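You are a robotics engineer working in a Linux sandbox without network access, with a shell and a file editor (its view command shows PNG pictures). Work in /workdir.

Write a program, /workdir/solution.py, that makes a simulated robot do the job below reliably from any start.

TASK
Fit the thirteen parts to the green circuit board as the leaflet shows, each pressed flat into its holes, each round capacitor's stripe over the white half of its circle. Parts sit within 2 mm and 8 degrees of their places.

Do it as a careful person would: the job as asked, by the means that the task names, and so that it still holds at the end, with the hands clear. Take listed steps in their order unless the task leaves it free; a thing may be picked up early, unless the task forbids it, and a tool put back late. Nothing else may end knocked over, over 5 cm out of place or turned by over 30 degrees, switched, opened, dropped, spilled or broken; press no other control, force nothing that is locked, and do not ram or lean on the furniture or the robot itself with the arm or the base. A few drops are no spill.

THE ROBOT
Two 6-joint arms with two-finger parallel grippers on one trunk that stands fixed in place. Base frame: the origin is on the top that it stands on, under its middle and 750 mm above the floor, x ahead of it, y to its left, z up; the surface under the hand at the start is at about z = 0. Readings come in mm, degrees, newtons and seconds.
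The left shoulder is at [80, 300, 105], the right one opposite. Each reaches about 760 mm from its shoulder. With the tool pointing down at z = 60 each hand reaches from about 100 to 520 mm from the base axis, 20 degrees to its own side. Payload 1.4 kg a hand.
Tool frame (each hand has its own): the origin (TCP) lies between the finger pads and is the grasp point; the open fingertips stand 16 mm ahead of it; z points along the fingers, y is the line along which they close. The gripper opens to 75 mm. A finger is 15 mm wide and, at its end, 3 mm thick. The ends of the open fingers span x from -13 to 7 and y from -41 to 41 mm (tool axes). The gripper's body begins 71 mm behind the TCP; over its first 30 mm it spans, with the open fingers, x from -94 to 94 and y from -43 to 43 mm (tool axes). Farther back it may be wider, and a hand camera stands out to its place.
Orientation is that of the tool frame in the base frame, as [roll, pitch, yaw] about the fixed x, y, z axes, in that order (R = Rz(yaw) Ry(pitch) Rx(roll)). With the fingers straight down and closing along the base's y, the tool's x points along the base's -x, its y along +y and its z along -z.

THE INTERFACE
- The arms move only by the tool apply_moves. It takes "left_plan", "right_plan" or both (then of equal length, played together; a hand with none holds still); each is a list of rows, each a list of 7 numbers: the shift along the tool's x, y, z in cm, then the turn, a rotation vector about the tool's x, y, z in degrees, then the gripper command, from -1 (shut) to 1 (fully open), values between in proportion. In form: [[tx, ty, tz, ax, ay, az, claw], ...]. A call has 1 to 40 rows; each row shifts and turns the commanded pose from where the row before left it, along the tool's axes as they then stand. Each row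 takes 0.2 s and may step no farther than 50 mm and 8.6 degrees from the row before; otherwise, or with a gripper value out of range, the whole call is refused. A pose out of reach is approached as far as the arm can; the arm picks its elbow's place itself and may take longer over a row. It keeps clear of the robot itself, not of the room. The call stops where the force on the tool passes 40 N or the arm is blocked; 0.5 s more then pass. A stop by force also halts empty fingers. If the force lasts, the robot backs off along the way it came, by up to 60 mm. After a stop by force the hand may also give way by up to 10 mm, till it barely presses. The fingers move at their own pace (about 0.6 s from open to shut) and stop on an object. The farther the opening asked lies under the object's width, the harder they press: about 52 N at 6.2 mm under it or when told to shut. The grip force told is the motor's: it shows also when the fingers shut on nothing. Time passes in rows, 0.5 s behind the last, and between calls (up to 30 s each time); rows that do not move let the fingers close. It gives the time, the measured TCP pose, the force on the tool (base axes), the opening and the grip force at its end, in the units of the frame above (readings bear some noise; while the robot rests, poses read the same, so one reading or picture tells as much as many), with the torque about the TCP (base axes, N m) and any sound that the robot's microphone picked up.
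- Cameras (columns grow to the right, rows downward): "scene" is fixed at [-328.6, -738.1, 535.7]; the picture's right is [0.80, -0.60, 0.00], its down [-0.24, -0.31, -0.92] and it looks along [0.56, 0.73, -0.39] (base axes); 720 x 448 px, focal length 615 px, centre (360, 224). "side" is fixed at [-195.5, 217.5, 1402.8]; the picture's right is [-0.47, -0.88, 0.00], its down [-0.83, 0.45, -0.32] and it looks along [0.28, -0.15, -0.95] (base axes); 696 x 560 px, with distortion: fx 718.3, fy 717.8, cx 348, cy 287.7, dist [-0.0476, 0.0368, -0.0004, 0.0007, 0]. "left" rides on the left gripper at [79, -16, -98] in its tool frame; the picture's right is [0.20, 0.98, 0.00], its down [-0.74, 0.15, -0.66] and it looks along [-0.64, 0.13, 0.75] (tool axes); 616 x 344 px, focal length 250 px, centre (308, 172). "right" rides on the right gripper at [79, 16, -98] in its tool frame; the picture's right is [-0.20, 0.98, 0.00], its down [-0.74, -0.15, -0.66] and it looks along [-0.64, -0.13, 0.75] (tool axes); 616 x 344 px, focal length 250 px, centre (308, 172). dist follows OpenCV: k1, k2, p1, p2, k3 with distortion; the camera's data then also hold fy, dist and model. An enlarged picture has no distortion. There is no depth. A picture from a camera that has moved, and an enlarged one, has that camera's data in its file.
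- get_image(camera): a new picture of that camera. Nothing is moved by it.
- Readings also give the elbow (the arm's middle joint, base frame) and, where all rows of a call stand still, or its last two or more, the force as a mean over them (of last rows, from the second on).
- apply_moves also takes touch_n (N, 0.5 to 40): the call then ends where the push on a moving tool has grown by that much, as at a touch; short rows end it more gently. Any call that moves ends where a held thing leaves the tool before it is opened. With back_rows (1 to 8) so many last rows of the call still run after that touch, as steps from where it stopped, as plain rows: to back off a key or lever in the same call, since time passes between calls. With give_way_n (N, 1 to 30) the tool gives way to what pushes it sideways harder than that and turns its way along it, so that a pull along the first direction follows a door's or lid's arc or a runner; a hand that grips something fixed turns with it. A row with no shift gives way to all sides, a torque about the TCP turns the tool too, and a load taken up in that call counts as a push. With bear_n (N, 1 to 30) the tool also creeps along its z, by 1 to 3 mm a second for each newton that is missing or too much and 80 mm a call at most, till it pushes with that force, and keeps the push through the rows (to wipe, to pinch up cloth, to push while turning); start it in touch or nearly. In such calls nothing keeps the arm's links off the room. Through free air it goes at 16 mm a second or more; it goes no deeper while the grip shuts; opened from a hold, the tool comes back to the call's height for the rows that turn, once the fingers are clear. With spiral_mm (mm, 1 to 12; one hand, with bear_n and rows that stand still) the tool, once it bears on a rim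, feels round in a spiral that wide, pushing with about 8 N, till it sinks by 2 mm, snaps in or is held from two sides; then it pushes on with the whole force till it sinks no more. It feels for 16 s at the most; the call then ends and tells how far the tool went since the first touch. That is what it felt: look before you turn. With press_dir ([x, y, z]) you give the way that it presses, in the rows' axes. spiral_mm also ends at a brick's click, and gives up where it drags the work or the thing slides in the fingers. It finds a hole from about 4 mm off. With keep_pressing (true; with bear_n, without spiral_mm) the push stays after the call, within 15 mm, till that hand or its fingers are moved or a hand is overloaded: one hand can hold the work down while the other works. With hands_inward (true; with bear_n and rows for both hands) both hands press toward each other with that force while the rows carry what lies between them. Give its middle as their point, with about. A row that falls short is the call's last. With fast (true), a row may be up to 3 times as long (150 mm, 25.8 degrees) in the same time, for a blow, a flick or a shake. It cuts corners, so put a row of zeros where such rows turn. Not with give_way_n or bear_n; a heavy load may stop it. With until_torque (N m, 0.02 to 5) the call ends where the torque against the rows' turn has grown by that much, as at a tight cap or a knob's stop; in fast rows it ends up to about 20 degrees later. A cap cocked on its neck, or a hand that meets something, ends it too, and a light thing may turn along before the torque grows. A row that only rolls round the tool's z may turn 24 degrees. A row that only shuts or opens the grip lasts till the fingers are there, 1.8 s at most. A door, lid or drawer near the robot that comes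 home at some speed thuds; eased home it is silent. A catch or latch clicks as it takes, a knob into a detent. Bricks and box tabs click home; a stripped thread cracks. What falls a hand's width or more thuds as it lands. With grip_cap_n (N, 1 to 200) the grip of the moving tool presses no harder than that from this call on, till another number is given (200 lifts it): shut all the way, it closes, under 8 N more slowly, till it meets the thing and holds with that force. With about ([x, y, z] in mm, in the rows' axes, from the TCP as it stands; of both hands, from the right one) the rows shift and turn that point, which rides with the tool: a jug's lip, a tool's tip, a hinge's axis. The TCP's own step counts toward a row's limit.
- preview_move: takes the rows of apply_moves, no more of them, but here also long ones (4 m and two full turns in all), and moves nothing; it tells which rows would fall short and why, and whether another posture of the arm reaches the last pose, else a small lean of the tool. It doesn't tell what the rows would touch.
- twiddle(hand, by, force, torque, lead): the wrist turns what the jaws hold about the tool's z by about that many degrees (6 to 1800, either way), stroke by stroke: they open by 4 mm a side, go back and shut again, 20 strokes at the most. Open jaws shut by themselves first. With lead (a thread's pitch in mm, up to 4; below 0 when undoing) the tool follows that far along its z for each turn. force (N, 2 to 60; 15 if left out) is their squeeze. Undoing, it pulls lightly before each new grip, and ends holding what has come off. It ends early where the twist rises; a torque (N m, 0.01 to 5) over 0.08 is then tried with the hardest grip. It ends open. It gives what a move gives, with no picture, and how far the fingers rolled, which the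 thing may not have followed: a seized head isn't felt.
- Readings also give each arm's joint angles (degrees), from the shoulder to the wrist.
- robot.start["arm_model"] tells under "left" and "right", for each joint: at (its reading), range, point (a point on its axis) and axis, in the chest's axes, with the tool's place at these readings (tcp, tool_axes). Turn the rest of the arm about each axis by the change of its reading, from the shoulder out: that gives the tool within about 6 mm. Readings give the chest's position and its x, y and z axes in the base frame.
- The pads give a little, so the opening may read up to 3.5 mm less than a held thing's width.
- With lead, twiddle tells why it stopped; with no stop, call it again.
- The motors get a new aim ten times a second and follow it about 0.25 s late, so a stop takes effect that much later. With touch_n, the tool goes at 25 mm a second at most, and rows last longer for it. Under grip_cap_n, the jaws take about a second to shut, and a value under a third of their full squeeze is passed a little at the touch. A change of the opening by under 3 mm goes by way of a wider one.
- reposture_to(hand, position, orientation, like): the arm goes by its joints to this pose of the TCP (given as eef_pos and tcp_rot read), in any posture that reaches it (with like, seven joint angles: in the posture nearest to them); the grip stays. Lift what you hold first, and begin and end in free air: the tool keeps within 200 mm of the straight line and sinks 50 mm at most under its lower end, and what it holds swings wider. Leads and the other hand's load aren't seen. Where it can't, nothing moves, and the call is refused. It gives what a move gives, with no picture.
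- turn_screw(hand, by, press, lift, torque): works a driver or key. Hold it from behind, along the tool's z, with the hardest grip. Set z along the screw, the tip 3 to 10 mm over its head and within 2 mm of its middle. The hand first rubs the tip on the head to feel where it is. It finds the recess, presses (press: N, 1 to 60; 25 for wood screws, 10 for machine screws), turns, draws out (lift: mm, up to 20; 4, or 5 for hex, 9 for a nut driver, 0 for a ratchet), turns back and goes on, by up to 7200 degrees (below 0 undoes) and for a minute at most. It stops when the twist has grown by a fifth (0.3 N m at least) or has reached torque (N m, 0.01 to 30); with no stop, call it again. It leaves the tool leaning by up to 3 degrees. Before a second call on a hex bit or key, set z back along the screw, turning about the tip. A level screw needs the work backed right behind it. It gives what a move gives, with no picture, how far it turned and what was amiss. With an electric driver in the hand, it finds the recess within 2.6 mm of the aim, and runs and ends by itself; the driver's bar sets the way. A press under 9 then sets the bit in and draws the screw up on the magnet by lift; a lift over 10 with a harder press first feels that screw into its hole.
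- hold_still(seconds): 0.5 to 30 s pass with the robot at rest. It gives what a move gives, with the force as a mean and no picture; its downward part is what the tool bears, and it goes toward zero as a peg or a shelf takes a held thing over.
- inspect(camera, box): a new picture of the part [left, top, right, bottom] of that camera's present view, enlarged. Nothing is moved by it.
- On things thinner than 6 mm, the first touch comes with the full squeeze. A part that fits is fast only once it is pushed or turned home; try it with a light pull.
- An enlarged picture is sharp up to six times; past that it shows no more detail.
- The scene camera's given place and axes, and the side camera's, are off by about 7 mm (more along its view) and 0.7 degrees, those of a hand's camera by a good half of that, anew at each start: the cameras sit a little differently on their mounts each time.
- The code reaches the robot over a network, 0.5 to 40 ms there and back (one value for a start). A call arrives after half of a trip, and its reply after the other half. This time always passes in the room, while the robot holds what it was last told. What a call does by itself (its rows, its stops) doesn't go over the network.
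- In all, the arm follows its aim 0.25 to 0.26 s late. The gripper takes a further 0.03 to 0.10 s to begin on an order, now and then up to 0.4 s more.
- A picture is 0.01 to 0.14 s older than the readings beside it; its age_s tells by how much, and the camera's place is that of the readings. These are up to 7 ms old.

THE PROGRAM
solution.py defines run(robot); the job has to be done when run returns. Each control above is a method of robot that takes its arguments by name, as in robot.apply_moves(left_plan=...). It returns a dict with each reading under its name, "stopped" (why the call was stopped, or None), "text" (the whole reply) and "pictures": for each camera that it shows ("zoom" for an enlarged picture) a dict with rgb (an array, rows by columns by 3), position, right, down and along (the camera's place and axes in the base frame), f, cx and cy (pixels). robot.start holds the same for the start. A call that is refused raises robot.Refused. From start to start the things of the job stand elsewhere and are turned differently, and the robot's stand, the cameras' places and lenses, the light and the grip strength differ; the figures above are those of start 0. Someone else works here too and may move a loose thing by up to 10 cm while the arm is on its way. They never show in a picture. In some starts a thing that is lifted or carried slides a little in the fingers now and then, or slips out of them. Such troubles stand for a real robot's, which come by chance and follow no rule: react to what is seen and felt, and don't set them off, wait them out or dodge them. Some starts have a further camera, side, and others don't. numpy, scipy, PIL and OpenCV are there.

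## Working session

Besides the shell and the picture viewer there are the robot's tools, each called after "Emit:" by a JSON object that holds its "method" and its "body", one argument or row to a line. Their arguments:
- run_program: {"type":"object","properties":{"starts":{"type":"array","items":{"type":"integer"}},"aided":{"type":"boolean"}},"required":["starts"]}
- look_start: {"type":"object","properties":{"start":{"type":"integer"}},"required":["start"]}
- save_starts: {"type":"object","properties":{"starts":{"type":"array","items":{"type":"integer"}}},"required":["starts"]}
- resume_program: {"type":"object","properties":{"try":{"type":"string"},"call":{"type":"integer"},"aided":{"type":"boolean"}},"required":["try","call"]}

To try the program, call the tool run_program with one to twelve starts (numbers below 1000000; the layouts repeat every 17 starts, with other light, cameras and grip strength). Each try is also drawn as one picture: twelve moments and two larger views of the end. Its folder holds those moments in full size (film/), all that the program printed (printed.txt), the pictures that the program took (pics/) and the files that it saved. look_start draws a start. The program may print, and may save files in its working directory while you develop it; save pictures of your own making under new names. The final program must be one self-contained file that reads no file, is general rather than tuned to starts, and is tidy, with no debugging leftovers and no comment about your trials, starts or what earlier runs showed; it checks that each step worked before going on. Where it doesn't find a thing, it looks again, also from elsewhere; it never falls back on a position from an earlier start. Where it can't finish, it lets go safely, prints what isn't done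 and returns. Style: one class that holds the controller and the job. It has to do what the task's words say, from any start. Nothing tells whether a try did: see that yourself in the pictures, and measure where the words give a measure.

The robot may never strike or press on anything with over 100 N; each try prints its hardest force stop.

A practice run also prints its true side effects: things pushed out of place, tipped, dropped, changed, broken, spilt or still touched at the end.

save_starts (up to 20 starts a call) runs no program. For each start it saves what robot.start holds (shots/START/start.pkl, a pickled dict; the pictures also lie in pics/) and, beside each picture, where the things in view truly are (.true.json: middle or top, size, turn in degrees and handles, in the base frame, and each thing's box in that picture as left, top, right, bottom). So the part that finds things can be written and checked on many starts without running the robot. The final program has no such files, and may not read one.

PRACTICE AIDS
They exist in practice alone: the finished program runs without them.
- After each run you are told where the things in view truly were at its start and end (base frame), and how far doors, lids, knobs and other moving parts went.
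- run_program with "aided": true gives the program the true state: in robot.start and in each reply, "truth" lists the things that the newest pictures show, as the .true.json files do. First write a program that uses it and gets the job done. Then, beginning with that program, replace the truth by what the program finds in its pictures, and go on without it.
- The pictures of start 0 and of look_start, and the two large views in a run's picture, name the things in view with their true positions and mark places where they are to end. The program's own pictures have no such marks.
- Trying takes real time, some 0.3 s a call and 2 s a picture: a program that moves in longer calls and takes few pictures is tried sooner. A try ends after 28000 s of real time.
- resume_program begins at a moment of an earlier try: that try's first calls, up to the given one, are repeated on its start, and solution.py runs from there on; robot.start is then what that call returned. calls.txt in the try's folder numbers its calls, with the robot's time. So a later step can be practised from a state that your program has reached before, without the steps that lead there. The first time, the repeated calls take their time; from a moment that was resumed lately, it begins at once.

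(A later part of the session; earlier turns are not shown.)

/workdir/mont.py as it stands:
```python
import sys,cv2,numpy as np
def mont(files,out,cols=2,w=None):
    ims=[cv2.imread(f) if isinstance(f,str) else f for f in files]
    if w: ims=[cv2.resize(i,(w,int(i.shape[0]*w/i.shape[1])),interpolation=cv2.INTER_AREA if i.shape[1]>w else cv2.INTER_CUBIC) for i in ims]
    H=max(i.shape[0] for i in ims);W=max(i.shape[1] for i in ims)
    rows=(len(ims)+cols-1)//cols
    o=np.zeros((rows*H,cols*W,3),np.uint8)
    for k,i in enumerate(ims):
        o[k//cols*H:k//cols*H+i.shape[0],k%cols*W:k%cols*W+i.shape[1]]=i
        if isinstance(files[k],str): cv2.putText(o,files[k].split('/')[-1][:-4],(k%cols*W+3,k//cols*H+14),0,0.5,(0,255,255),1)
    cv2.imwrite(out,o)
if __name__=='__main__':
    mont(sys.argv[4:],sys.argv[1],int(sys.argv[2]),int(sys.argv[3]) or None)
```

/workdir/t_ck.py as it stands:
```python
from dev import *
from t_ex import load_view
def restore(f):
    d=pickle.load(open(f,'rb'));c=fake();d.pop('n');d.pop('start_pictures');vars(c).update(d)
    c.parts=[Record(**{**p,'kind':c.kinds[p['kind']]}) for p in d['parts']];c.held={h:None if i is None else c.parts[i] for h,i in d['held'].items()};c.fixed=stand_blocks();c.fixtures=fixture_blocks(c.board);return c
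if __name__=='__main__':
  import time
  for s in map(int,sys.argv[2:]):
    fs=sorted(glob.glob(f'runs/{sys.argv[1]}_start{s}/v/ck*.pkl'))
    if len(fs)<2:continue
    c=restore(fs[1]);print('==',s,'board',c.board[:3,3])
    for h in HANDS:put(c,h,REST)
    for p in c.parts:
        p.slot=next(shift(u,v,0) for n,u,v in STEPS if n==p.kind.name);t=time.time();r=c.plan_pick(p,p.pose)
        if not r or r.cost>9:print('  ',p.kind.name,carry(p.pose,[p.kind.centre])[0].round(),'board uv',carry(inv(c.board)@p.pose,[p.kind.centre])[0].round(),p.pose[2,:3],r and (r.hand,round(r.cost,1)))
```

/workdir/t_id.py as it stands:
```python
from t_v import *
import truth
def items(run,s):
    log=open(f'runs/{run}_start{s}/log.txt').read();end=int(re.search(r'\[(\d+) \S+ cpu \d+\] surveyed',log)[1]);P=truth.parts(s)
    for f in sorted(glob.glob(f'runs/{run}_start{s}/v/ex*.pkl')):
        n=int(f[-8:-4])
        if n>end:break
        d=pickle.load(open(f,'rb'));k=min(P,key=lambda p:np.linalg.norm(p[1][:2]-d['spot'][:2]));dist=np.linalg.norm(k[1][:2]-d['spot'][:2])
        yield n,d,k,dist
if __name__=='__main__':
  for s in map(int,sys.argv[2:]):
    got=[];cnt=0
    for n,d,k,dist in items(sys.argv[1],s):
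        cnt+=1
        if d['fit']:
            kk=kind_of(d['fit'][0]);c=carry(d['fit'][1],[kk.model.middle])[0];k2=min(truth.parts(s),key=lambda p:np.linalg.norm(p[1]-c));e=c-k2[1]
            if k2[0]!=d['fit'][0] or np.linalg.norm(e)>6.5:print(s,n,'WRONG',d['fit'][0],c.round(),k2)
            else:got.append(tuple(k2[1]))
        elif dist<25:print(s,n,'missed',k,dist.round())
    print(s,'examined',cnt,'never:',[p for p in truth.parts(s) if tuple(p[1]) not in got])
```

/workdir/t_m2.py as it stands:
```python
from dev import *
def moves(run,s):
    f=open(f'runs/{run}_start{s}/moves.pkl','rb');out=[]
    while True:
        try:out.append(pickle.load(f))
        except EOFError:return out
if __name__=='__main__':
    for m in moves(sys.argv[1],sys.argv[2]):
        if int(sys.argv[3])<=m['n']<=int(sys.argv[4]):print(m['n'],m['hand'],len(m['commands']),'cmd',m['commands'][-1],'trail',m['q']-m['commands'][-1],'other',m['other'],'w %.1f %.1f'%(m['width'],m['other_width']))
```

```bash
cd /workdir && cat src/g_space.py src/i_grasps.py; cat x_dev.py
```

```text
# ---------------------------------------------------------------- room for the arms

def block(frame, x, y, z, is_round=False):
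    """An obstacle: a box, or a cylinder along z, over spans in a frame."""
    points = corners(x, y, z)
    return Record(pose=frame @ shift(points.mean(0)), half=np.ptp(points, axis=0) / 2, round=is_round)


def gaps(balls, blocks, horizon=40.0):
    """The least distance of each set of balls (..., n, 4) from the blocks, up to a horizon."""
    flat = balls.reshape(-1, 4).astype(np.float32)
    least = np.full(len(flat), horizon, np.float32)
    for b in blocks:
        centre, reach = b.pose[:3, 3].astype(np.float32), (np.abs(b.pose[:3, :3]) @ b.half + horizon).astype(np.float32)
        k = np.flatnonzero(np.abs(flat[:, 2] - centre[2]) - flat[:, 3] < reach[2])
        for axis in (1, 0):
            k = k[np.abs(flat[k, axis] - centre[axis]) - flat[k, 3] < reach[axis]]
        local = np.abs((flat[k, :3] - centre) @ b.pose[:3, :3].astype(np.float32))
        if b.round:
            local[:, 0], local[:, 1] = np.hypot(local[:, 0], local[:, 1]), -1e3
        out = local - b.half
        outside = np.linalg.norm(np.maximum(out, 0), axis=1) + np.minimum(out.max(1), 0)
        least[k] = np.minimum(least[k], outside - flat[k, 3])
    return least.reshape(balls.shape[:-1]).min(-1)


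def place_balls(T, balls):
    centres = carry(T, balls[:, :3])
    return np.concatenate([centres, np.broadcast_to(balls[:, 3:], centres.shape[:-1] + (1,))], -1)


def ball_gaps(one, two):
    """The least distance between two sets of balls."""
    a, b = one.astype(np.float32), two.astype(np.float32)
    apart = a[..., :3] @ np.swapaxes(-2 * b[..., :3], -1, -2)
    apart += (a[..., :3] ** 2).sum(-1)[..., :, None]
    apart += (b[..., :3] ** 2).sum(-1)[..., None, :]
    np.sqrt(np.abs(apart, out=apart), out=apart)
    apart -= b[..., None, :, 3]
    return (apart.min(-1) - a[..., 3]).min(-1)


@lru_cache(maxsize=None)
def finger_skin(width):
    """Points all over the fingers, densest at their tips, as balls without size."""
    rows = []
    for z in (16, 13, 10, 6.5, 3, -1, -6, -12, -18, -24, -31, -38, -45, -52):
        low, high, inner, outer = (np.interp(-z, -FINGER[:, 0], FINGER[:, k]) for k in range(1, 5))
        for x in np.linspace(low, high, int((high - low) / (4 + 0.2 * (16 - z))) + 2):
            rows += [(x, side * (width / 2 + y), z, 0.0) for side in (-1, 1) for y in (inner, outer)]
    return np.array(rows)


def finger_balls(width):
    """A few balls that cover the fingers."""
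    cover = ((0, 1, 11, 8), (-7, 2, 0, 14), (-6, 5, -18, 15), (-26, 5, -20, 14), (-8, 10, -44, 19), (-38, 10, -44, 21), (-74, 12, -58, 21))
    return np.array([(x, side * (width / 2 + y), z, r) for side in (-1, 1) for x, y, z, r in cover])


@lru_cache(maxsize=None)
def hand_balls(hand):
    """Balls that cover the gripper's body, its camera and the wrist, in the tool frame."""
    camera = camera_mount(hand)[:3, 3] + (6, 0, -5)
    balls = [(x, y, -80, 20) for x in (-76, -44, -11) for y in (-26, 0, 26)]
    balls += [(-44, 0, z, r) for z, r in ((-105, 36), (-135, 36), (-166, 44))] + [(*camera, 22)]
    return np.array(balls + [(*(camera + t * ((-44, 0, -135) - camera)), 15) for t in (0.22, 0.42, 0.62)], float)


UPPER_BALLS = ((0.35, 46), (0.6, 44), (0.8, 48))
FORE_BALLS = ((0, 0, 58), (32, 34, 58), (72, 58, 56), (125, 60, 46), (170, 60, 44), (210, 60, 42), (245, 60, 46))
WRIST_BALLS = ((-38, 22, 46), (0, 62, 42))
LINKS = len(UPPER_BALLS + FORE_BALLS + WRIST_BALLS)


def arm_balls(hand, foot, q, tool_balls):
    """Balls that cover an arm, first its links and then its hand, at joint angles."""
    T, points, axes = chain(hand, q)
    shoulder, elbow, pitch, wrist = (points[..., k, :] for k in (1, 2, 3, 4))
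    fore = axis_rot(2, -SIDE[hand] * q[..., 0]) @ axis_rot(1, q[..., 1] + q[..., 2] - 90)
    links = [(shoulder + t * (elbow - shoulder), r) for t, r in UPPER_BALLS]
    links += [(elbow + along * fore[..., 0] + up * fore[..., 2], r) for along, up, r in FORE_BALLS]
    links += [(wrist + along * unit(wrist - pitch) + up * SIDE[hand] * axes[..., 4, :], r) for along, up, r in WRIST_BALLS]
    centres = carry(foot, np.stack([centre for centre, _ in links], -2))
    radii = np.broadcast_to([[r] for _, r in links], centres.shape[:-1] + (1,))
    return np.concatenate([np.concatenate([centres, radii], -1), place_balls(foot @ T, tool_balls)], -2)


def stand_blocks():
    """The bench, the trunk and the arms' feet."""
    blocks = [block(np.eye(4), 2000, 2000, (-200, 0)), block(np.eye(4), 54, 54, (0, 55), True),
              block(shift(7, 0, 80) @ turn(0, -26, 0), 35, 35, (-40, 700), True)]
    for hand in HANDS:
        foot = shift(BASE_X, SIDE[hand] * BASE_Y, 0)
        blocks += [block(foot, 44, 104, (0, 5)), block(foot, 48, 48, (0, 140), True)]
    return blocks


def rod_gaps(balls, rods):
    """The least distance of each set of balls from some rods, each given by its two ends and its radius."""
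    least = np.inf
    for rod in np.array(rods, float):
        off, along = balls[..., :3] - rod[:3], rod[3:6] - rod[:3]
        off -= np.clip(off @ along / (along @ along), 0, 1)[..., None] * along
        least = np.minimum(least, (np.linalg.norm(off, axis=-1) - balls[..., 3]).min(-1) - rod[6])
    return least


# The left hand, and the feet and the trunk, as the robot's own guard reckons with them.
GUARD_FINGER = ((8, 40, 11, -1), (-9, 38, 7, 4), (-31, 43, -21, 7), (-2, 43, -27, 10), (-60, 48, -56, 14), (-84, 53, -60, 10),
                (2, 58, -57, 4), (-29, 45, -62, 18))
GUARD_HAND = np.r_[GUARD_FINGER, np.multiply(GUARD_FINGER, (1, -1, 1, 1)),
                   [(86, -20, -111, 13), (30, -3, -113, 9), (-74, 0, -92, 28), (-45, 0, -125, 29), (-41, 0, -185, 31)]]
GUARD_STAND = ((82, 215, 45, 82, 385, 45, 22), (38, 214, 45, 38, 386, 45, 22), (60, 204, 45, 60, 396, 45, 22),
               (60, 300, 65, 60, 300, 92, 49), (15, 10, 33, -48, 30, 38, 40), (-1, 0, 80, -41, 0, 85, 36), (-9, 0, 118, -94, 0, 352, 23))


def guard_gap(q):
    """How far a hand is, at these joint commands, from where the robot's guard stops it."""
    T = forward("left", q)
    turret = pose(axis_rot(2, -q[..., 0]), (BASE_X, BASE_Y, SHOULDER_Z))
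    upper = turret @ pose(axis_rot(1, q[..., 1]), (SHOULDER_X, 0, 0))
    balls = place_balls(T, GUARD_HAND)
    balls[..., 1] = np.abs(balls[..., 1])
    return np.minimum.reduce([rod_gaps(balls, GUARD_STAND), rod_gaps(place_balls(inv(turret) @ T, GUARD_HAND), [(16, 0, -6, 16, 0, -7, 54)]),
                              rod_gaps(place_balls(inv(upper) @ T, GUARD_HAND), [(1, 0, 33, -46, 0, 204, 49)])])


def joint_path(hand, corners_q, pace=1.0):
    """Joint angles along straight joint moves, in steps that fit a row."""
    path = []
    for a, b in zip(corners_q, corners_q[1:]):
        T = forward(hand, np.linspace(a, b, 13))
        strides = np.maximum(distance(T[:-1], T[1:]) / 42, angle_between(T[:-1], T[1:]) / 7.5)
        path.append(np.linspace(a, b, int(12 * strides.max() / pace) + 2)[1:])
    return np.concatenate(path)


# ---------------------------------------------------------------- grasps, as tool poses in a part's frame

TIP = FINGER[0, 0]
TIP_MIDDLE = FINGER[0, 1:3].mean()


def grasp_width(kind, G):
    return np.full(G.shape[:-2], kind.size[0]) if kind.round else kind.size[np.argmax(np.abs(G[..., :3, 1]), -1)]


def grasps(kind, P, lean):
    """The grasps of a part at the pose P in which the tool leans by so many degrees at most."""
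    up = P[2, :3]
    azimuths = np.degrees(np.arctan2(up[1], up[0])) + np.arange(0, 360, 15) if kind.round else np.arange(0, 360, 90)
    R = (axis_rot(2, azimuths - 90)[:, None] @ TOOL_DOWN @ axis_rot(1, np.arange(-180, 180, 10))).reshape(-1, 3, 3)
    R = R[(R[:, :, 2] @ up < -np.cos(np.radians(lean))) & (np.abs(R[:, :, 1] @ up) < (0.3 if kind.round else 0.55))]
    k, side, depth = (a.ravel() for a in np.meshgrid(np.arange(len(R)), np.arange(-14, 15, 2.0), (7, 8.5, 10, 11.5, 13, 16, 20)))
    near = ((kind.body - kind.centre) @ R)[..., 2].min(1)
    G = pose(R[k], kind.centre + np.einsum("nij,nj->ni", R[k], np.c_[side - TIP_MIDDLE, 0 * side, near[k] + depth - TIP]))
    return G[(np.abs(G[:, 2, 2]) < 0.7) | (np.abs(side) <= 4 + depth * np.abs(G[:, 2, 0]))]


def pad_cover(kind, G):
    """The area (mm2) by which a finger's pad lies on the part, and how far that area's middle is off the part's axis."""
    steps = (np.arange(12) + 0.5) / 12
    across = unit(np.cross(G[:, :3, 1], UP))
    breadth = np.full(len(G), 5.0) if kind.round else np.abs(across) @ kind.size
    a, z = (m.ravel() for m in np.meshgrid(steps - 0.5, steps * kind.size[2]))
    spots = (across * breadth[:, None])[:, None] * a[:, None] + UP * z[:, None]
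    x, _, z = np.moveaxis((spots - G[:, None, :3, 3]) @ G[:, :3, :3], -1, 0)
    inside = np.minimum.reduce([TIP - z, z + 8, FINGER[0, 2] - x, (x - np.interp(-z, -FINGER[:, 0], FINGER[:, 1])) * 0.7])
    under = ramp(inside, -0.5, 2.0)
    return under.mean(1) * breadth * kind.size[2] * (2 if kind.round else 1), under @ a * breadth / np.maximum(under.sum(1), 1e-6)


def shortfall(value, least, good):
    """A cost that is 0 from a good value on, 1 at the least value and endless below it."""
    return np.where(value < least, np.inf, ramp(value, good, least) ** 2)


def hold_cost(kind, G):
    """How poorly grasps hold a part."""
    area, off = np.concatenate([pad_cover(kind, some) for some in batches(G, 500)], axis=1)
    return 3 * shortfall(area, 16, 12 * kind.size.prod() ** (1 / 3) - 90) + (off / (1.5 if kind.round else 7)) ** 2


def squared(kind, grip):
    """A part's pose in the tool frame once the pads have centred it and laid themselves flat on it."""
    R = grip[:3, :3]
    normal = unit(R[:, :2] @ R[1, :2]) if kind.round else R[:, np.argmax(np.abs(R[1]))]
    centre = carry(grip, [kind.centre])[0]
    R = rot(np.degrees(np.arcsin(np.cross(normal * np.sign(normal[1]), (0, 1, 0))))) @ R
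    return pose(R, centre * (1, 0, 1) - R @ kind.centre)


def part_block(kind, T):
    half = kind.size / 2
    return block(T, half[0], half[1], (0, kind.size[2]), kind.round)


def skin_gaps(T, widths, blocks):
    """How far the fingers, at each pose and opening, stay from the blocks."""
    least, widths = np.empty(len(T)), np.round(widths + np.zeros(len(T)))
    for width in np.unique(widths):
        least[widths == width] = np.concatenate([gaps(place_balls(some, finger_skin(width)), blocks, 12.0) for some in batches(T[widths == width], 500)])
    return least


def hand_gaps(one, one_width, two, two_width, D):
    """The gap between two grippers' fingers and that between their bodies, with the second at poses D in the first's frame."""
    least = []
    for width, other, T in ((one_width, two_width, D), (two_width, one_width, inv(D))):
        pack, skin = finger_screen(round(float(width))), finger_skin(round(float(other)))
        points = carry(T, skin[skin[:, 2] > -25, :3]).reshape(-1, 3).T.astype(np.float32)
        heights = [(planes[:, :3] @ points + planes[:, 3:]).max(0) for planes in np.split(pack.planes, pack.first[1:])]
        least.append(np.min(heights, axis=0).reshape(len(D), -1).min(1))
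    rear = [finger_balls(width)[finger_balls(width)[:, 2] < -30] for width in (one_width, two_width)]
    bodies = ball_gaps(np.r_[hand_balls(one), rear[0]], place_balls(D, np.r_[hand_balls(two), rear[1]]))
    return np.minimum(*least), bodies


def varied(G, cost, count):
    """The cheapest grasps that differ from each other by more than a small shift along the fingers."""
    order, chosen = np.argsort(cost)[:np.isfinite(cost).sum()], []
    while len(order) and len(chosen) < count:
        chosen.append(order[0])
        apart = carry(inv(G[order[0]]), G[order, :3, 3]) / (1.0, 1.0, 4.0)
        order = order[(np.linalg.norm(apart, axis=1) > 1.5) | (angle_between(G[order], G[order[0]]) > 12)]
    return np.array(chosen, int)


def unrolled(kind, P, former):
    """The turn about its own axis that takes a round part's frame from P back to its former roll."""
    return turn(0, 0, rotvec(inv(P) @ former)[2] * kind.round)


def seating(kind, seat, P, eye, unsure):
    """How a held part that is pushed against its seat stands there; its distance from the eye is unsure by so much."""
    E = inv(seat) @ P
    ray = unit(E[:3, 3] - (inv(seat) @ eye)[:3, 3])
    moved = carry(E, kind.tips) - kind.tips + np.linspace(-unsure, unsure, 41)[:, None, None] * ray
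    stray, height = np.linalg.norm(moved[..., :2].mean(1), axis=-1), moved[..., 2].mean(1)
    tilt = np.degrees(np.arccos(min(E[2, 2], 1.0)))
    return Record(entered=((stray < 0.9) & (height < 3.6)).any(), deep=((stray < 0.9) & (height < 2.0)).any(),
                  home=(stray < 0.9).any() and (height < 0.8).all() and tilt < 4)


def sits_well(found):
    """Whether a part that has this pose against its seat is flat on the board and straight in its place."""
    turned = rotvec(found)
    return np.hypot(*found[:2, 3]) < 1.5 and found[2, 3] < 1.2 and np.hypot(*turned[:2]) < 4.5 and abs(turned[2]) < 5.5
import time, pickle, traceback, os, json, copy
np.set_printoptions(precision=2,suppress=True,linewidth=220)
TN={'black mains inlet':'inlet','yellow film capacitor':'film capacitor','blue varistor':'varistor','mains choke':'choke','large black capacitor':'large capacitor','yellow transformer':'transformer','green terminal block':'terminal','copper rod coil':'coil','small green capacitor':'small capacitor','silver heat sink':'silver heat sink','black heat sink':'black heat sink'}
OPT=json.load(open('/workdir/opt.json')) if os.path.exists('/workdir/opt.json') else {}
OPT.update(OPT.get(os.getcwd().split('start')[-1],{}))
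LOG=open('log.txt','w');os.makedirs('v',exist_ok=True)
MOVES=open('moves.pkl','wb')
def say(*a): print(*a,file=LOG,flush=True)
class Skip(Exception):pass
class Counter:
    def __init__(s,robot,n=0): s._r=robot;s.n=n;s.start=robot.start;s.Refused=robot.Refused
    def __getattr__(s,name):
        f=getattr(s._r,name)
        def g(**k):
            s.n+=1;r=f(**k)
            if r.get('stopped'):say('  !! call',s.n,name,'stopped:',r['stopped'],'|',r['text'][:260].replace('\n',' ; '))
            elif name in('apply_moves','reposture_to'):
                odd=[l for l in r['text'].split('\n') if l and 'allow a turn' not in l and 'so far' not in l and not l.startswith(('time_s','left_','right_','chest'))]
                if odd:say('  ?? call',s.n,odd)
                pass
            elif name=='preview_move' and 'every row' not in r['text']:say('  ?? preview',s.n,r['text'][:170].replace('\n',' ; '),'of',len(list(k.values())[0]))
            for key in r:
                if 'sound' in key or 'heard' in key:
                    if r[key]:say('  !! call',s.n,key,r[key])
            return r
        return g
def slim(v):
    d={k:x for k,x in vars(v).items() if k not in('tones','rgb','screens')};d['jpg']=cv2.imencode('.jpg',v.rgb[:,:,::-1],[1,96])[1];d['screens']=list(v.screens);return d
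_seating=seating
def seating(kind,seat,P,eye,unsure):
    r=_seating(kind,seat,P,eye,unsure);E=inv(seat)@P
    say('     seat: off',(carry(E,kind.tips)-kind.tips).mean(0),'turn',rotvec(E),'unsure',unsure,'HOME' if r.home else 'deep' if r.deep else 'entered' if r.entered else 'out');return r
_settle_roll=settle_roll
def settle_roll(kind,fit,views,maps):
    r=_settle_roll(kind,fit,views,maps);pickle.dump(dict(views=[slim(v) for v in views],kind=kind.name,first=fit.pose,slides=fit.slides,fit=r and r.pose),open('v/ro%04d.pkl'%views[-1].n,'wb'))
    if r:say('     roll #%d'%views[-1].n,rotvec(inv(fit.pose)@r.pose),'sup %.2f col %.2f'%(r.support,r.colour),'slides',r.slides.ravel())
    return r
_follow_part=follow_part
def follow_part(kind,view,P,cov,search):
    f=_follow_part(kind,view,P,cov,search);d=slim(view);d.update(kind=kind.name,guess=P,cov=cov,search=search,fit=f and f.pose);pickle.dump(d,open('v/%04d.pkl'%view.n,'wb'))
    if f:
        m=[kind.model.middle];ch=np.r_[(carry(f.pose,m)-carry(P,m))[0]@view.tool[:3,:3],rotvec(f.pose@inv(P))@view.tool[:3,:3]]
        say('     #%d fit'%view.n,ch,'sup %.2f col %.2f len %.0f swell %.1f'%(f.support,f.colour,f.length,f.swell))
    else:say('     #%d no fit'%view.n)
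    return f
class Dev(BoardFitter):
    troubles=0;t0=0
    def look(s,*a,**k):
        v=super().look(*a,**k);v.n=s.robot.n;return v
    def follow(s,h,commands):
        q0=s.aimed_joints(h)
        try:super().follow(h,commands)
        finally:
            t=s.joints(h)-s.aimed_joints(h);pickle.dump(dict(n=s.robot.n,hand=h,q0=q0,commands=np.array(commands),q=s.joints(h),other=s.joints(OTHER[h]),text=s.reply['text'],width=s.opening(h),other_width=s.opening(OTHER[h])),MOVES);MOVES.flush()
            if np.abs(t).max()>2.5:say('  trail call',s.robot.n,h,t,'q',s.joints(h))
    def report(s,t): s.troubles+=1;say('  TROUBLE',type(t).__name__,t,'@',[f.name for f in traceback.extract_tb(t.__traceback__)][2:])
    def stamp(s,*a): say('[%d %.0fs cpu %.0f]'%(s.robot.n,s.reply['time_s'],time.process_time()),*a)
    def save(s):
        d={k:v for k,v in vars(s).items() if k not in('robot','kinds','print_model','stances','parts','held','reply','last')}
        d['parts']=[{**vars(p),'kind':p.kind.name} for p in s.parts];d['held']={h:next((i for i,p in enumerate(s.parts) if p is s.held[h]),None) for h in HANDS}
        d['reply']={k:v for k,v in s.reply.items() if k!='pictures'};d['n']=s.robot.n;d['start_pictures']=s.robot.start['pictures'] if 'left' in s.robot.start.get('pictures',{}) else None
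        pickle.dump(d,open('v/ck%04d.pkl'%s.robot.n,'wb'))
    def fit_step(s,name,slot):
        if name not in OPT.get('only',[name]):return False
        s.stamp('=========',name);s.troubles=0;s.t0=s.reply['time_s']
        if s.reply['time_s']>OPT.get('limit',1e9):raise SystemExit('time')
        try:r=super().fit_step(name,slot)
        except Skip:r=False
        except Exception:say(traceback.format_exc());raise SystemExit('bug')
        s.stamp('done' if r else 'FAILED',name);return r
    def advance(s,part):
        if s.troubles>=OPT.get('troubles',99) or s.reply['time_s']-s.t0>OPT.get('step_limit',1e9):raise Skip()
        s.save();return super().advance(part)
    def plan_pick(s,part,P):
        r=super().plan_pick(part,P)
        if r:say('   plan',r.hand,'cost %.1f'%r.cost,'at',carry(P,[part.kind.centre])[0].round(),'up',P[2,:3],'tip',carry(r.grasp,[[TIP_MIDDLE,0,TIP]])[0].round(1),'lean %.0f open %.0f'%(np.degrees(np.arccos(-(P@r.grasp)[2,2])),r.opening))
        return r
    def pick(s,part,plan): s.stamp('pick');return super().pick(part,plan)
    def take(s,part):
        if OPT.get('drag') and not getattr(s,'dragged',None)==s.t0:
            s.dragged=s.t0;p=s.plan_drag(part)
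            if p:return s.drag(part,p)
        return super().take(part)
    def bring(s,h,part):
        if OPT.get('put') and not getattr(s,'putted',None)==s.t0:
            s.putted=s.t0;return s.put_down(h,part)
        return super().bring(h,part)
    def drag(s,part,p):
        s.stamp('drag',p.hand,'cost %.1f'%p.cost,'from',carry(part.pose,[part.kind.centre])[0].round(),'step',p.step.round(),'dip',p.dip,'lean %.0f'%np.degrees(np.arccos(-p.start[2,2])));super().drag(part,p);say('    dragged to',carry(part.pose,[part.kind.centre])[0].round())
    def present(s,h,part):
        s.stamp('present',h);g=part.grip;super().present(h,part);say('    PRESENTED turn',rotvec(inv(g)@part.grip))
    def hand_over(s,h,part,plan): s.stamp('hand_over',h,'cost %.1f'%plan.cost,'taken tip',carry(plan.taken,[[TIP_MIDDLE,0,TIP]])[0].round(1),'z',plan.taken[:3,2]);return super().hand_over(h,part,plan)
    def insert(s,h,part): s.stamp('insert',h,'tip',carry(inv(part.grip),[[TIP_MIDDLE,0,TIP]])[0].round(1),'z',part.grip[2,:3]);return super().insert(h,part)
    def put_down(s,h,part): s.stamp('put_down',h);return super().put_down(h,part)
    def dock(s,h,hover,T,*a):
        n=s.robot.n;s.docking=T
        try:super().dock(h,hover,T,*a)
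        finally:s.docking=None
    docking=None
    def glide(s,h,T,*a):
        super().glide(h,T,*a)
        if s.docking is T:say('       land',untwist(inv(T)@s.tool(h)),'room %.0f'%s.clearance(h,s.true_joints(h)),'F',s.reply[h+'_wrist_force'])
    def grasp(s,h,part,P):
        try:super().grasp(h,part,P)
        finally:say('     grasp opening %.1f of %.1f force %.0f'%(s.opening(h),grasp_width(part.kind,inv(part.grip)),s.reply[h+'_gripper_force']))
    def line_up(s,h,part,site,doubt):
        n=s.robot.n;r=super().line_up(h,part,site,doubt);l=s.landing(h,part,site.seat,s.true_joints(h));say('    line_up calls',s.robot.n-n,'miss %.2f way %.1f'%(l.miss,l.way*l.sink),'bias',site.bias);return r
    def regard_across(s,part,own):
        g=part.grip;m=[part.kind.model.middle]
        try:super().regard_across(part,own)
        except Trouble as t:say('     across failed',t);raise
        ray=unit(carry(own.tool@g,m)[0]-own.camera[:3,3]);d=(carry(own.tool@part.grip,m)-carry(own.tool@g,m))[0]
        say('     across depth %.2f side %.2f'%(d@ray,np.linalg.norm(d-ray*(d@ray))),'turn',rotvec(inv(g)@part.grip))
    def lookouts(s,h,part,seat):
        r=super().lookouts(h,part,seat);say('    lookouts',len(r[0]),np.sort(r[2])[::-1][:3]);return r
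    def press(s,h,part,seat,force):
        super().press(h,part,seat,force);say('    press',force,'kin',untwist(inv(seat)@s.tool(h)@part.grip),'F',s.reply[h+'_wrist_force'])
    def register(s,view,*a):
        c=view.camera;d=slim(view)
        try:r=super().register(view,*a)
        except Trouble:
            pickle.dump(dict(view=d,args=a,board=s.board,screens=s.screen(view).screens),open('v/bo%04d.pkl'%view.n,'wb'));raise
        d=untwist(inv(s.board)@view.camera@inv(c)@s.board)
        if np.abs(d).max()>1.0 or r.support<.6:say('     #%d board'%view.n,view.hand,d,'sup %.2f len %.0f dist %.0f'%(r.support,r.length,distance(c,s.board)))
        return r
    def two_views(s,*a,**k):
        s.last=super().two_views(*a,**k);return s.last
    def examine(s,spot,kinds,*a):
        kinds=list(kinds);f=super().examine(spot,kinds,*a);vs=s.last;del s.last
        if vs:pickle.dump(dict(views=[slim(v) for v in vs],spot=spot,floor=floor_heights(s.fixtures,spot),kinds=[k.name for k in kinds],fit=f and (f.kind.name,f.pose,f.slides)),open('v/ex%04d.pkl'%s.robot.n,'wb'))
        s.stamp('examine',np.round(spot),*((f.kind.name,carry(f.pose,[f.kind.model.middle])[0].round(),'up',f.pose[2,:3],'sup %.2f col %.2f score %.0f lead %.1f'%(f.support,f.colour,f.score,f.lead)) if f else ('nothing',len(vs))));return f
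    def scan(s,*a):
        vs=super().scan(*a);pickle.dump([slim(v) for v in vs],open('v/sc%04d.pkl'%s.robot.n,'wb'));s.stamp('scanned',len(vs));return vs
    def survey(s,around=None):
        if s.parts and around is None:
            s.troubles+=1
            if s.troubles>=OPT.get('troubles',99):raise Skip()
        s.stamp('survey',around);s.save();super().survey(around);s.stamp('surveyed, lacking',[k.name for k in s.lacking()],'oddments',len(s.oddments))
    def measure(s,part):
        s.stamp('measure');r=super().measure(part);vs=s.last;del s.last
        pickle.dump(dict(views=[slim(v) for v in vs],kind=part.kind.name,seat=s.board@part.seat,fit=r),open('v/me%04d.pkl'%s.robot.n,'wb'))
        say('   MEASURED',part.kind.name,None if r is None else untwist(r));return r
def run(robot):
    if OPT.get('resume'):
        d=pickle.load(open(OPT['resume'],'rb'));R=Counter(robot,d.pop('n'));R.start={**d['reply'],'pictures':d.pop('start_pictures')};c=Dev(R);vars(c).update(d)
        c.parts=[Record(**{**p,'kind':c.kinds[p['kind']]}) for p in d['parts']];c.held={h:None if i is None else c.parts[i] for h,i in d['held'].items()}
        say('resumed',d['reply']['time_s'],robot.start.get('time_s'))
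        for name,u,v in STEPS:
            if not (c.occupant(shift(u,v,0)) and c.occupant(shift(u,v,0)).sure):c.fit_step(name,shift(u,v,0));c.persist(c.empty_hands)
        return
    c=Dev(Counter(robot))
    try:c.work()
    except BaseException:say(traceback.format_exc())
    import resource;c.stamp('end','rss',resource.getrusage(resource.RUSAGE_SELF).ru_maxrss//1000)
```

```bash
cd /workdir && export OMP_NUM_THREADS=1 && cat sh_log.py t_sum.py t_m3.py; python3 t_sum.py 027 | cut -c1-260
```

```text
import sys,re
run,s,lo,hi=sys.argv[1],sys.argv[2],int(sys.argv[3]),int(sys.argv[4]);n=0
pat=sys.argv[5] if len(sys.argv)>5 else ''
for l in open(f'runs/{run}_start{s}/log.txt'):
    m=re.match(r'\[(\d+) ',l) or re.search(r'(?:#|call )(\d+)',l)
    if m:n=int(m[1])
    if lo<=n<=hi and not l.startswith('  ?? call') and not (pat and re.search(pat,l)):print(re.sub(r'\[ ','[',re.sub(r' +',' ',l.rstrip()))[:210])
import re,glob,sys,collections
C=collections.Counter()
for f in sorted(glob.glob(f'runs/{sys.argv[1]}_start*/log.txt'),key=lambda f:int(f.split('start')[1].split('/')[0])):
    s=f.split('start')[1].split('/')[0]
    if sys.argv[2:] and s not in sys.argv[2:]:continue
    out=[];cur=None;n=0
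    for l in open(f):
        m=re.match(r'\[(\d+) (\d+)s cpu (\d+)\] (.*)',l)
        if m:
            n=m[1];t=m[4]
            if t.startswith('====='):cur=[t[10:].replace(' capacitor','').replace(' heat sink',''),n,'',int(m[2])];out.append(cur)
            elif cur:
                for k,c in(('pick','P'),('hand_over','H'),('present','s'),('insert','I'),('put_down','D'),('drag','G'),('measure','m'),('survey ','V'),('examine','e'),('FAILED','!FAIL')):
                    if t.startswith(k):cur[2]+=c
                if t.startswith('end'):end=t+' %ss cpu %s'%(m[2],m[3])
        elif cur:
            if 'line_up' in l:cur[2]+='.'
            elif 'TROUBLE' in l:cur[2]+='!';C[re.sub(r'\b(left|right|terminal|inlet|varistor|coil|choke|transformer|\w+ capacitor|\w+ heat sink) ?','',l.split('@')[0][10:])]+=1
            elif 'stopped' in l:cur[2]+='#'
            elif 'heard' in l:cur[2]+=''.join(c for k,c in(('snap','*'),('pop','^'),('thud','~')) if k in l)
    norm=lambda x:re.sub(r'^Ve+','',x)
    print(s,end,'|',' '.join(f'{a}@{b}:{norm(c)}' for a,b,c,_ in out if not re.fullmatch(r'(PH?s?I\.{1,2}\*)?m',norm(c))))
for k,v in C.most_common():print(v,k)
from t_m2 import *
last={}
for m in moves(sys.argv[1],sys.argv[2]):
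    h=m['hand']
    if int(sys.argv[3])<=m['n']<=int(sys.argv[4]):print(m['n'],h[0],len(m['commands']),'dcmd',(m['commands'][-1]-m['q0']).round(1),'dq',(m['q']-last[h]).round(1),'trail',(m['q']-m['commands'][-1]).round(1),'q',m['q'].round())
    last[h]=m['q']
51 end rss 210 1847s cpu 149 | terminal@153:P!PI.**m inlet@451:PI.**m varistor@514:PHI.**m film@585:GePHI.**m coil@672:P!P!PDePHsI.**^^m choke@815:PI.**m small@859:PHsI.**m small@928:PHsI.**m small@1003:PHsI.**m transformer@1074:PI.**m large@1124:PsI.**m!m sil
52 end rss 216 1858s cpu 146 | terminal@141:PHDePHI.**m inlet@466:PDePHI.**m varistor@554:PHI.**m film@623:PHI.**m coil@686:PHsI.**m choke@761:PI.**m small@807:PHsI.**m small@894:PHsI.**m small@977:PHsI.**m transformer@1058:PI.**m large@1108:PsI.**m silver@116
53 end rss 213 2063s cpu 184 | terminal@141:PHI.**m inlet@427:PI.**m varistor@476:PHI.**m film@547:PH!H!H!H!DePHI.**m coil@713:P!eVeePHsI.**m!m!m!m!m!m!m choke@836:PI.**m small@892:PHsI.**m small@963:PH!HsI.**m small@1060:PHsDePHsI.**m transformer@1192:PI.**m 
54 end rss 214 1939s cpu 142 | terminal@141:GeGeGeGeGeGeGeGeGeVePDePHI.**m inlet@566:PI.**m varistor@605:PHI.**m film@664:PDePHI.**m coil@752:PHsI.**m choke@819:PI.**m small@858:PHsI.**m small@937:PHsI.**m small@1006:PHsI.**m transformer@1075:PI.**m large@1117
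55 end rss 236 1993s cpu 152 | terminal@155:PDePH!HI.**m inlet@437:PDePI.**m varistor@504:PDePHI.**m film@592:PDePHI.**m coil@683:PDePHsI.**m choke@777:PDePHI.**m small@880:PHsI.**m small@955:PHsI.**m small@1032:PHsI.**m transformer@1113:PI.**m large@1155:PsI.
56 end rss 227 2438s cpu 215 | terminal@142:PHI.**m inlet@485:P!eP!eP#!D#!D#!DePI.**m varistor@612:P!PH!HI.**m film@698:PDePH!HI.**m coil@807:P!PHsI.**m choke@890:P!eGeGeGePHI.**m small@1016:PDPHsI.**m small@1101:ePHsI.**m small@1193:PH#!eVeeePH!HsI.I.I.!I.**m
57 end rss 215 3206s cpu 254 | terminal@155:PHI.**m inlet@428:PI.m varistor@480:PHI.**m film@547:GeGeVeGePH!H!HI.**m coil@735:PHsI.**m choke@804:PI.**m small@855:PDePHsI.**m small@962:GeG#!G!G!G!G!G!G!G!G!GeVeeeeGeGeG!!FAIL small@1104:G!G!G!GeGeVeGeP!GePDePHsI
58 end rss 217 2034s cpu 159 | terminal@141:P!P!P!PHDePH!H!HI.**m inlet@490:PI.**m varistor@555:GeGeVeeGePHI.**m film@717:PHI.**m coil@780:PHsI.**m choke@859:PI.**m small@900:PHsI.**m small@966:P#!eP#!#s!s!s!DePH!HsI.**m small@1108:PHsI.**m transformer@1181:PI
59 end rss 238 2444s cpu 218 | terminal@142:PHI.**m inlet@479:PI.**m varistor@522:GeP!GePDePH!HI.**m film@687:PDePH!HI.**m coil@794:PHsI.**m choke@869:PI.**m small@919:PHsI.**m small@1003:PDePHsI.**m small@1109:PHHHsI.**m transformer@1196:PI.**m large@1251:PDe
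60 end rss 202 1713s cpu 123 | terminal@141:P#!sI.m inlet@408:P!PI.**m varistor@462:PHI.**m film@531:PH!HI.**m coil@616:P#!#sI.**m choke@686:PI.**m small@735:PHsI.**m small@812:PHsI.**m small@893:PHsI.**m transformer@966:PI.**m large@1013:P!eVePsI.**m silver@1
61 end rss 227 2141s cpu 156 | terminal@141:PHI.**m inlet@372:PDePH!H!HI.**m varistor@488:GeGeGePDePHI.**m film@638:PDePH!H!HI.**m coil@770:PHsI.**m choke@847:PI.**m small@895:PHsI.**mm small@972:PHsI.**m small@1045:PHsI.**m transformer@1128:PI.**m large@1181:
62 end rss 230 2590s cpu 286 | terminal@141:PHI.**m inlet@490:PI.**m varistor@530:PHI.**m film@605:PHI.**m coil@670:PHsI.**m choke@745:PH!HI..**m small@855:PHsI.**m small@932:PHsI.**m small@1005:PDePHsI.**m transformer@1101:PDePI.**m large@1173:PsI.**m silver@
34 Trouble the board's print doesn't show 
30 Trouble the fingers did not get to their place 
22 NoWay no free way for the arm 
14 Trouble the arm was stopped 
7 NoWay the has the fingers 
6 Trouble the arm fell short 
6 Missing the is stuck 
3 Missing the is not where it was 
3 NoWay the arm was stopped 
3 Trouble the doesn't show in the hand 
2 Missing the fingers missed the 
1 NoWay the arm fell short 
1 Trouble the has the fingers 
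1 Trouble the doesn't sit well 
```

```bash
cd /workdir && export OMP_NUM_THREADS=1 && python3 t_sum.py 027 | head -12 | cut -c240-900; grep -n "========= transformer" runs/027_start57/log.txt
```

```text
ge@1124:PsI.**m!m silver@1179:PHI.**m black@1241:PHI.**m inlet@1310:m!m!m!m!m!m!m
08:PsI.**m silver@1164:PH!sI.m black@1252:PDePHI.**m film@1362:m!m!m
nsformer@1192:PI.**m large@1241:PHsI.**m silver@1316:PHI.**m black@1386:PHI.**m film@1471:m!m small@1508:m!m
075:PI.**m large@1117:PsI.**m silver@1170:PHDePH!HI.**m black@1305:PHI.**m film@1386:m!m!m!m!m
I.**m large@1155:PsI.**m silver@1211:PDePHI.**m black@1297:PDePHI.**m film@1405:m!m
VeeePH!HsI.I.I.!I.**m transformer@1406:PI.**m large@1448:P!PsI.**m silver@1504:PHI.DePHI.**m black@1648:PDePHI.**m inlet@1742:m!m film@1761:m!m choke@1780:m!m
G!GeGeVeGeP!GePDePHsI.**m transformer@1309:P#!s#!eP#!s##!eP!eP!eP#!s#!eVeP#!s#!!FAIL large@1479:PsI.**!^^I.**m inlet@1572:m!m silver@1621:PHI.**m black@1692:GeVeeeGeGeVeeGeVeGeVeGePHI.**m inlet@1992:m!m small@2036:PHsI.**m transformer@2125:eVeP#!s#!eVeP#!s##!eP!eP!eP#!s#!eVeP#!s#!!FAIL large@2358:
m transformer@1181:PI.**m large@1235:PsI.**m silver@1292:PHI.**m black@1367:PHI.**m coil@1467:m!m
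PI.**m large@1251:PDePHsI.**m silver@1493:PDePHI.**m black@1583:P!P!P!GeVePHI.**m inlet@1712:m!m!m
P!eVePsI.**m silver@1100:PHI.**m black@1167:P!PHI.**m film@1268:m!m
28:PI.**m large@1181:PsI.**m silver@1241:P!P!PHI.**m black@1323:PHI.**m choke@1426:m!m small@1438:mm!P^^sI.**m inlet@1551:m!m film@1570:m!m small@1607:m!m
@1173:PsI.**m silver@1226:GeVeeeeeeeeVee#eeeeeeeeeeeeeeeeeeeeeeeeeeeeeeVeeeeeeeeeeeeeeeeeePHI.**m black@1855:PI.**m varistor@1916:m!m film@1928:m!m!m!m
500:[1309 1752s cpu 143] ========= transformer
910:[2125 2854s cpu 228] ========= transformer
```

```bash
cd /workdir && export OMP_NUM_THREADS=1 && python3 sh_log.py 027 57 1309 1400; ls runs/027_start57 runs/027_start57/film
```

```text
 roll #1309 [-0. -0.01 0.02] sup 0.71 col 0.49 slides [0.02 0.06 0.02 -0.05]
 MEASURED small capacitor [0.19 0.13 0.01 -0.05 -0.17 -0.24]
[1309 1752s cpu 143] done small capacitor
[1309 1752s cpu 143] ========= transformer
 plan left cost 0.2 at [328. 151. 30.] up [-0. 0. 1.] tip [-1.6 0. 12.6] lean 10 open 52
[1309 1752s cpu 143] pick
 #1314 fit [0.25 -0.96 0.18 0.05 -0.21 -0.22] sup 0.68 col 0.73 len 377 swell -0.4
 land [1.32 -1.74 1.94 0.63 0.44 0.11] room -7 F [0.5, -1.2, 2.4]
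 land [0.49 -0.86 0.71 0.08 -0.08 -0.24] room -6 F [0.4, -0.3, 1.7]
 grasp opening 34.3 of 38.0 force 57
 trail call 1320 left [0.19 3.17 5.24 -6.36 0.1 0.01] q [31.2 9.73 111.27 50.51 82.73 -49.97]
 !! call 1321 apply_moves stopped: stopped in row 9 (left hand): the force on the tool passed its limit at 40 N (the readings are from after the stop); the commanded pose is now the measured one | time_s: 1777.
 TROUBLE Trouble the left arm was stopped @ ['advance', 'take', 'take', 'pick', 'pick', 'rise', 'glide', 'glide', 'follow', 'follow']
 trail call 1323 left [-0.02 3.82 6.65 -7.94 -0.07 -0.09] q [30.97 12.66 107.48 54.61 82.52 -50.45]
[1323 1780s cpu 144] present left
 !! call 1325 apply_moves stopped: stopped in row 10 (left hand): the held thing left the tool; the commanded pose is now the measured one | time_s: 1782.4 ; left_eef_pos: [307.6, 160.3, 105.0] ; left_tcp_rot: 
 TROUBLE NoWay the transformer has left the left fingers @ ['advance', 'bring', 'bring', 'present', 'present', 'travel', 'run_along']
[1335 1792s cpu 145] examine [303. 157. 94.] transformer [328. 151. 28.] up [-0.01 -0.01 1. ] sup 0.63 col 0.68 score 428 lead 96.0
 plan left cost 0.6 at [328. 151. 30.] up [-0.01 -0.01 1. ] tip [-0. -3.6 12.4] lean 9 open 50
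[1335 1792s cpu 145] pick
 #1338 fit [0.16 0.15 0.05 -0.19 -0.35 -0.17] sup 0.74 col 0.71 len 311 swell -0.1
 land [2.41 0.53 1.36 -0.04 0.76 0.16] room -6 F [0.3, 0.1, 1.6]
 land [-0.01 -0.23 0.39 -0.08 -0.17 -0.15] room -5 F [-0.6, -1.0, 1.5]
 grasp opening 35.3 of 36.0 force 57
 trail call 1344 left [-0.01 2.87 5.55 -6.71 0.01 -0.02] q [28.68 10.11 110.69 50.1 97.07 36.54]
 !! call 1345 apply_moves stopped: stopped in row 9 (left hand): the force on the tool passed its limit at 40 N (the readings are from after the stop); the commanded pose is now the measured one | time_s: 1812.
 TROUBLE Trouble the left arm was stopped @ ['advance', 'take', 'take', 'pick', 'pick', 'rise', 'glide', 'glide', 'follow', 'follow']
 trail call 1347 left [0.02 3.93 6.49 -7.71 -0.04 0.34] q [28.62 13.45 106.44 54.65 96.73 36.85]
[1347 1815s cpu 145] present left
 !! call 1349 apply_moves stopped: stopped in row 12 (left hand): the arm was blocked; the commanded pose is now the measured one | time_s: 1818.0 ; left_eef_pos: [339.0, 149.9, 50.9] ; left_tcp_rot: [-164.4, 2
 !! call 1352 apply_moves stopped: stopped in row 6 (left hand): the held thing left the tool; the commanded pose is now the measured one | time_s: 1821.2 ; left_eef_pos: [325.3, 122.3, 77.5] ; left_tcp_rot: [-
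 TROUBLE Trouble the left arm was stopped @ ['advance', 'bring', 'bring', 'present', 'present', 'travel', 'run_along', 'follow', 'follow']
[1359 1826s cpu 147] examine [336. 154. 36.] transformer [328. 151. 28.] up [-0.01 -0.01 1. ] sup 0.62 col 0.72 score 386 lead 85.5
 plan right cost 3.9 at [328. 151. 30.] up [-0.01 -0.01 1. ] tip [-0.7 0. 17.7] lean 31 open 52
[1359 1826s cpu 147] pick
 #1365 fit [2.04 0.94 0.64 -0.42 -0.18 0.25] sup 0.69 col 0.83 len 370 swell -1.5
 land [4.38 1.07 2.88 -0.49 0.88 0.27] room -6 F [4.7, 4.5, 1.4]
 land [0.69 -0.63 1.04 0.18 0.19 -0. ] room -5 F [4.0, 4.2, 0.2]
 grasp opening 34.3 of 38.0 force 57
 trail call 1371 right [0.34 0.67 2.29 -2.75 0.92 0.17] q [54.37 49.01 52.8 57.6 68.47 -41.14]
 trail call 1372 right [0.62 2.32 4.09 -3.76 1.51 -0.32] q [54.81 57.38 36. 70.66 70. -41.82]
 TROUBLE Missing the transformer is stuck @ ['advance', 'take', 'take', 'pick', 'pick']
[1384 1869s cpu 150] examine [327. 149. 29.] transformer [328. 151. 29.] up [-0.01 -0.02 1. ] sup 0.58 col 0.76 score 371 lead 90.3
 plan right cost 3.9 at [328. 151. 31.] up [-0.01 -0.02 1. ] tip [0. 0.5 18.2] lean 29 open 50
[1384 1869s cpu 150] pick
 #1389 fit [0.13 -0.5 0.85 0.52 -0.12 -0.15] sup 0.64 col 0.73 len 364 swell -1.2
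 land [3.58 -0.66 2.84 0.38 0.4 -0.25] room -5 F [4.2, 6.9, 0.7]
 land [0.88 -0.09 2.1 0.18 0.21 0.13] room -4 F [3.8, 6.5, 0.2]
 land [0.45 -0.99 -1.8 0.14 -0.01 -0.17] room -3 F [2.9, 5.3, 1.1]
 grasp opening 35.0 of 36.0 force 57
 trail call 1397 right [-0.01 0.53 2.41 -2.77 -0.6 0.69] q [62.62 53.03 43.62 66. 111.68 49.6 ]
 TROUBLE Missing the transformer is stuck @ ['advance', 'take', 'take', 'pick', 'pick']
runs/027_start57:
calls.txt
film
film.png
log.txt
moves.pkl
pics
printed.txt
solution.py
v

runs/027_start57/film:
00_0s.png
01_83s.png
02_138s.png
03_291s.png
04_565s.png
05_868s.png
06_1071s.png
07_1468s.png
08_2003s.png
09_2597s.png
10_2882s.png
11_3206s.png
```

```bash
cd /workdir && export OMP_NUM_THREADS=1 && cat dev.py | head -80; cat t_e2.py; ls runs/027_start57/v | grep -E "ex|sc" | tr '\n' ' '; cat runs/027_start57/printed.txt | tail -30
```

```text
import glob,pickle,sys,os
_s=''.join(open(_f).read() for _f in sorted(glob.glob('/workdir/src/[a-z]_*.py')));open('/workdir/tmp/all.py','w').write(_s);exec(compile(_s,'/workdir/tmp/all.py','exec'))
np.set_printoptions(precision=2,suppress=True,linewidth=200)
from mont import mont
LONG=dict(trafo='transformer',small='small capacitor',large='large capacitor',silver='silver heat sink',black='black heat sink',film='film capacitor')
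def mkview(p,C,doubt=1.5): return Record(rgb=p['rgb'],f=p['f'],centre=np.array([p['cx'],p['cy']])-.5,camera=C,doubt=doubt,screens=[],tones=None)
def overlay(model,T,view,slide=(0,0),S=340,pad=1.08,draw=True):
    ctr=carry(T,[model.middle])[0]+view.camera[:3,:2]@np.array(slide,float);C=view.camera;al=unit(ctr-C[:3,3]);r=unit(np.cross(al,UP+[.01,0,0]));R=np.stack([r,np.cross(al,r),al],1)
    f=S/2/(model.radius*pad)*np.linalg.norm(ctr-C[:3,3]);v=Record(camera=pose(R,C[:3,3]),f=f,centre=np.array([S/2-.5]*2))
    g=np.stack(np.meshgrid(np.arange(S),np.arange(S)),-1);rays=np.dstack([(g-v.centre)/f,np.ones((S,S))])@R.T
    im=sample(view.rgb,project(view,C[:3,3]+rays*100)[0]);im=(255*(im[:,:,::-1]/255.)**.7).astype(np.uint8).copy()
    if draw:
        p,a,w=seen_edges(model,carry(inv(T),[C[:3,3]])[0]);p=carry(T,p)+C[:3,:2]@np.array(slide,float);ok=unscreened(view,p)
        for u,ww in zip(project(v,p[ok])[0],w[ok]): cv2.circle(im,tuple(np.round(u*16).astype(int).tolist()),11,(0,0,255) if ww>.45 else (255,0,255),-1,cv2.LINE_AA,4)
    return im

def fake(k=0,board_y=None):
    class R: start=pickle.load(open(f'/workdir/shots/{k}/start.pkl','rb'))
    c=BoardFitter(R);c.reply=dict(c.reply)
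    for h in HANDS:put(c,h,REST)
    if board_y is not None:c.board=pose(rot([0,0,-90]),[275,board_y,22])
    return c
def put(c,h,q):
    T=forward(h,c.motor_joints(h,q));c.reply[h+'_eef_pos']=T[:3,3];c.reply[h+'_tcp_rot']=Rotation.from_matrix(T[:3,:3]).as_euler('xyz',degrees=True);c.aim[h]=T
from t_id import *
from t_ck import restore
import time
def load_ex(run,s,n):
    d=pickle.load(open(f'runs/{run}_start{s}/v/ex{n:04d}.pkl','rb'));d['views']=[load_view(x) for x in d['views']];return d
def all_fits(d,names=None,doubt=6.,top=3):
    kinds=[kind_of(k) for k in (names or d['kinds'])];floor=d['floor'];centre=np.r_[d['spot'][:2],floor+10];views=d['views'];rng=np.random.default_rng(0)
    half=max(k.model.radius for k in kinds)+2.5*doubt;maps=[cue_maps(v,centre,half) for v in views]
    trials=sorted([(*rough_poses(k,maps,centre,floor,rng,doubt,4000),k) for k in kinds],key=lambda t:-t[1][0])
    return [(k,sc[0],find_pose(k,views,maps,p)) for p,sc,k in trials[:top]]
if __name__=='__main__':
  ims=[]
  for a in sys.argv[2:]:
    s,n=map(int,a.split(':'));d=load_ex(sys.argv[1],s,n);r=all_fits(d)
    print(a,[(k.name,round(sc),f and (round(f.support,2),round(f.colour,2),round(f.score),round(f.length))) for k,sc,f in r])
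    k,sc,f=max([x for x in r if x[2]],key=lambda x:x[2].score)
    for v,sl in zip(d['views'],f.slides):
        im=overlay(k.model,f.pose,v,sl,S=230,pad=1.5,draw=False);cv2.putText(im,a,(3,14),0,.45,(0,255,255),1);ims.append(im)
    ims.append(overlay(k.model,f.pose,v,sl,S=230,pad=1.5))
  mont(ims,'tmp/a.png',6)
ex0217.pkl ex0223.pkl ex0229.pkl ex0235.pkl ex0243.pkl ex0249.pkl ex0255.pkl ex0261.pkl ex0268.pkl ex0274.pkl ex0280.pkl ex0286.pkl ex0292.pkl ex0301.pkl ex0308.pkl ex0314.pkl ex0320.pkl ex0326.pkl ex0332.pkl ex0341.pkl ex0349.pkl ex0355.pkl ex0361.pkl ex0567.pkl ex0590.pkl ex0618.pkl ex0644.pkl ex0880.pkl ex0977.pkl ex1025.pkl ex1051.pkl ex1057.pkl ex1063.pkl ex1070.pkl ex1086.pkl ex1101.pkl ex1127.pkl ex1149.pkl ex1174.pkl ex1190.pkl ex1211.pkl ex1232.pkl ex1335.pkl ex1359.pkl ex1384.pkl ex1410.pkl ex1434.pkl ex1461.pkl ex1711.pkl ex1736.pkl ex1742.pkl ex1748.pkl ex1763.pkl ex1782.pkl ex1805.pkl ex1812.pkl ex1833.pkl ex1856.pkl ex1876.pkl ex1899.pkl ex1919.pkl ex2133.pkl ex2161.pkl ex2185.pkl ex2212.pkl ex2236.pkl ex2264.pkl ex2288.pkl ex2312.pkl ex2339.pkl sc0210.pkl sc0610.pkl sc1045.pkl sc1168.pkl sc1453.pkl sc1729.pkl sc1799.pkl sc1850.pkl sc1893.pkl sc2153.pkl sc2204.pkl sc2331.pkl 
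```

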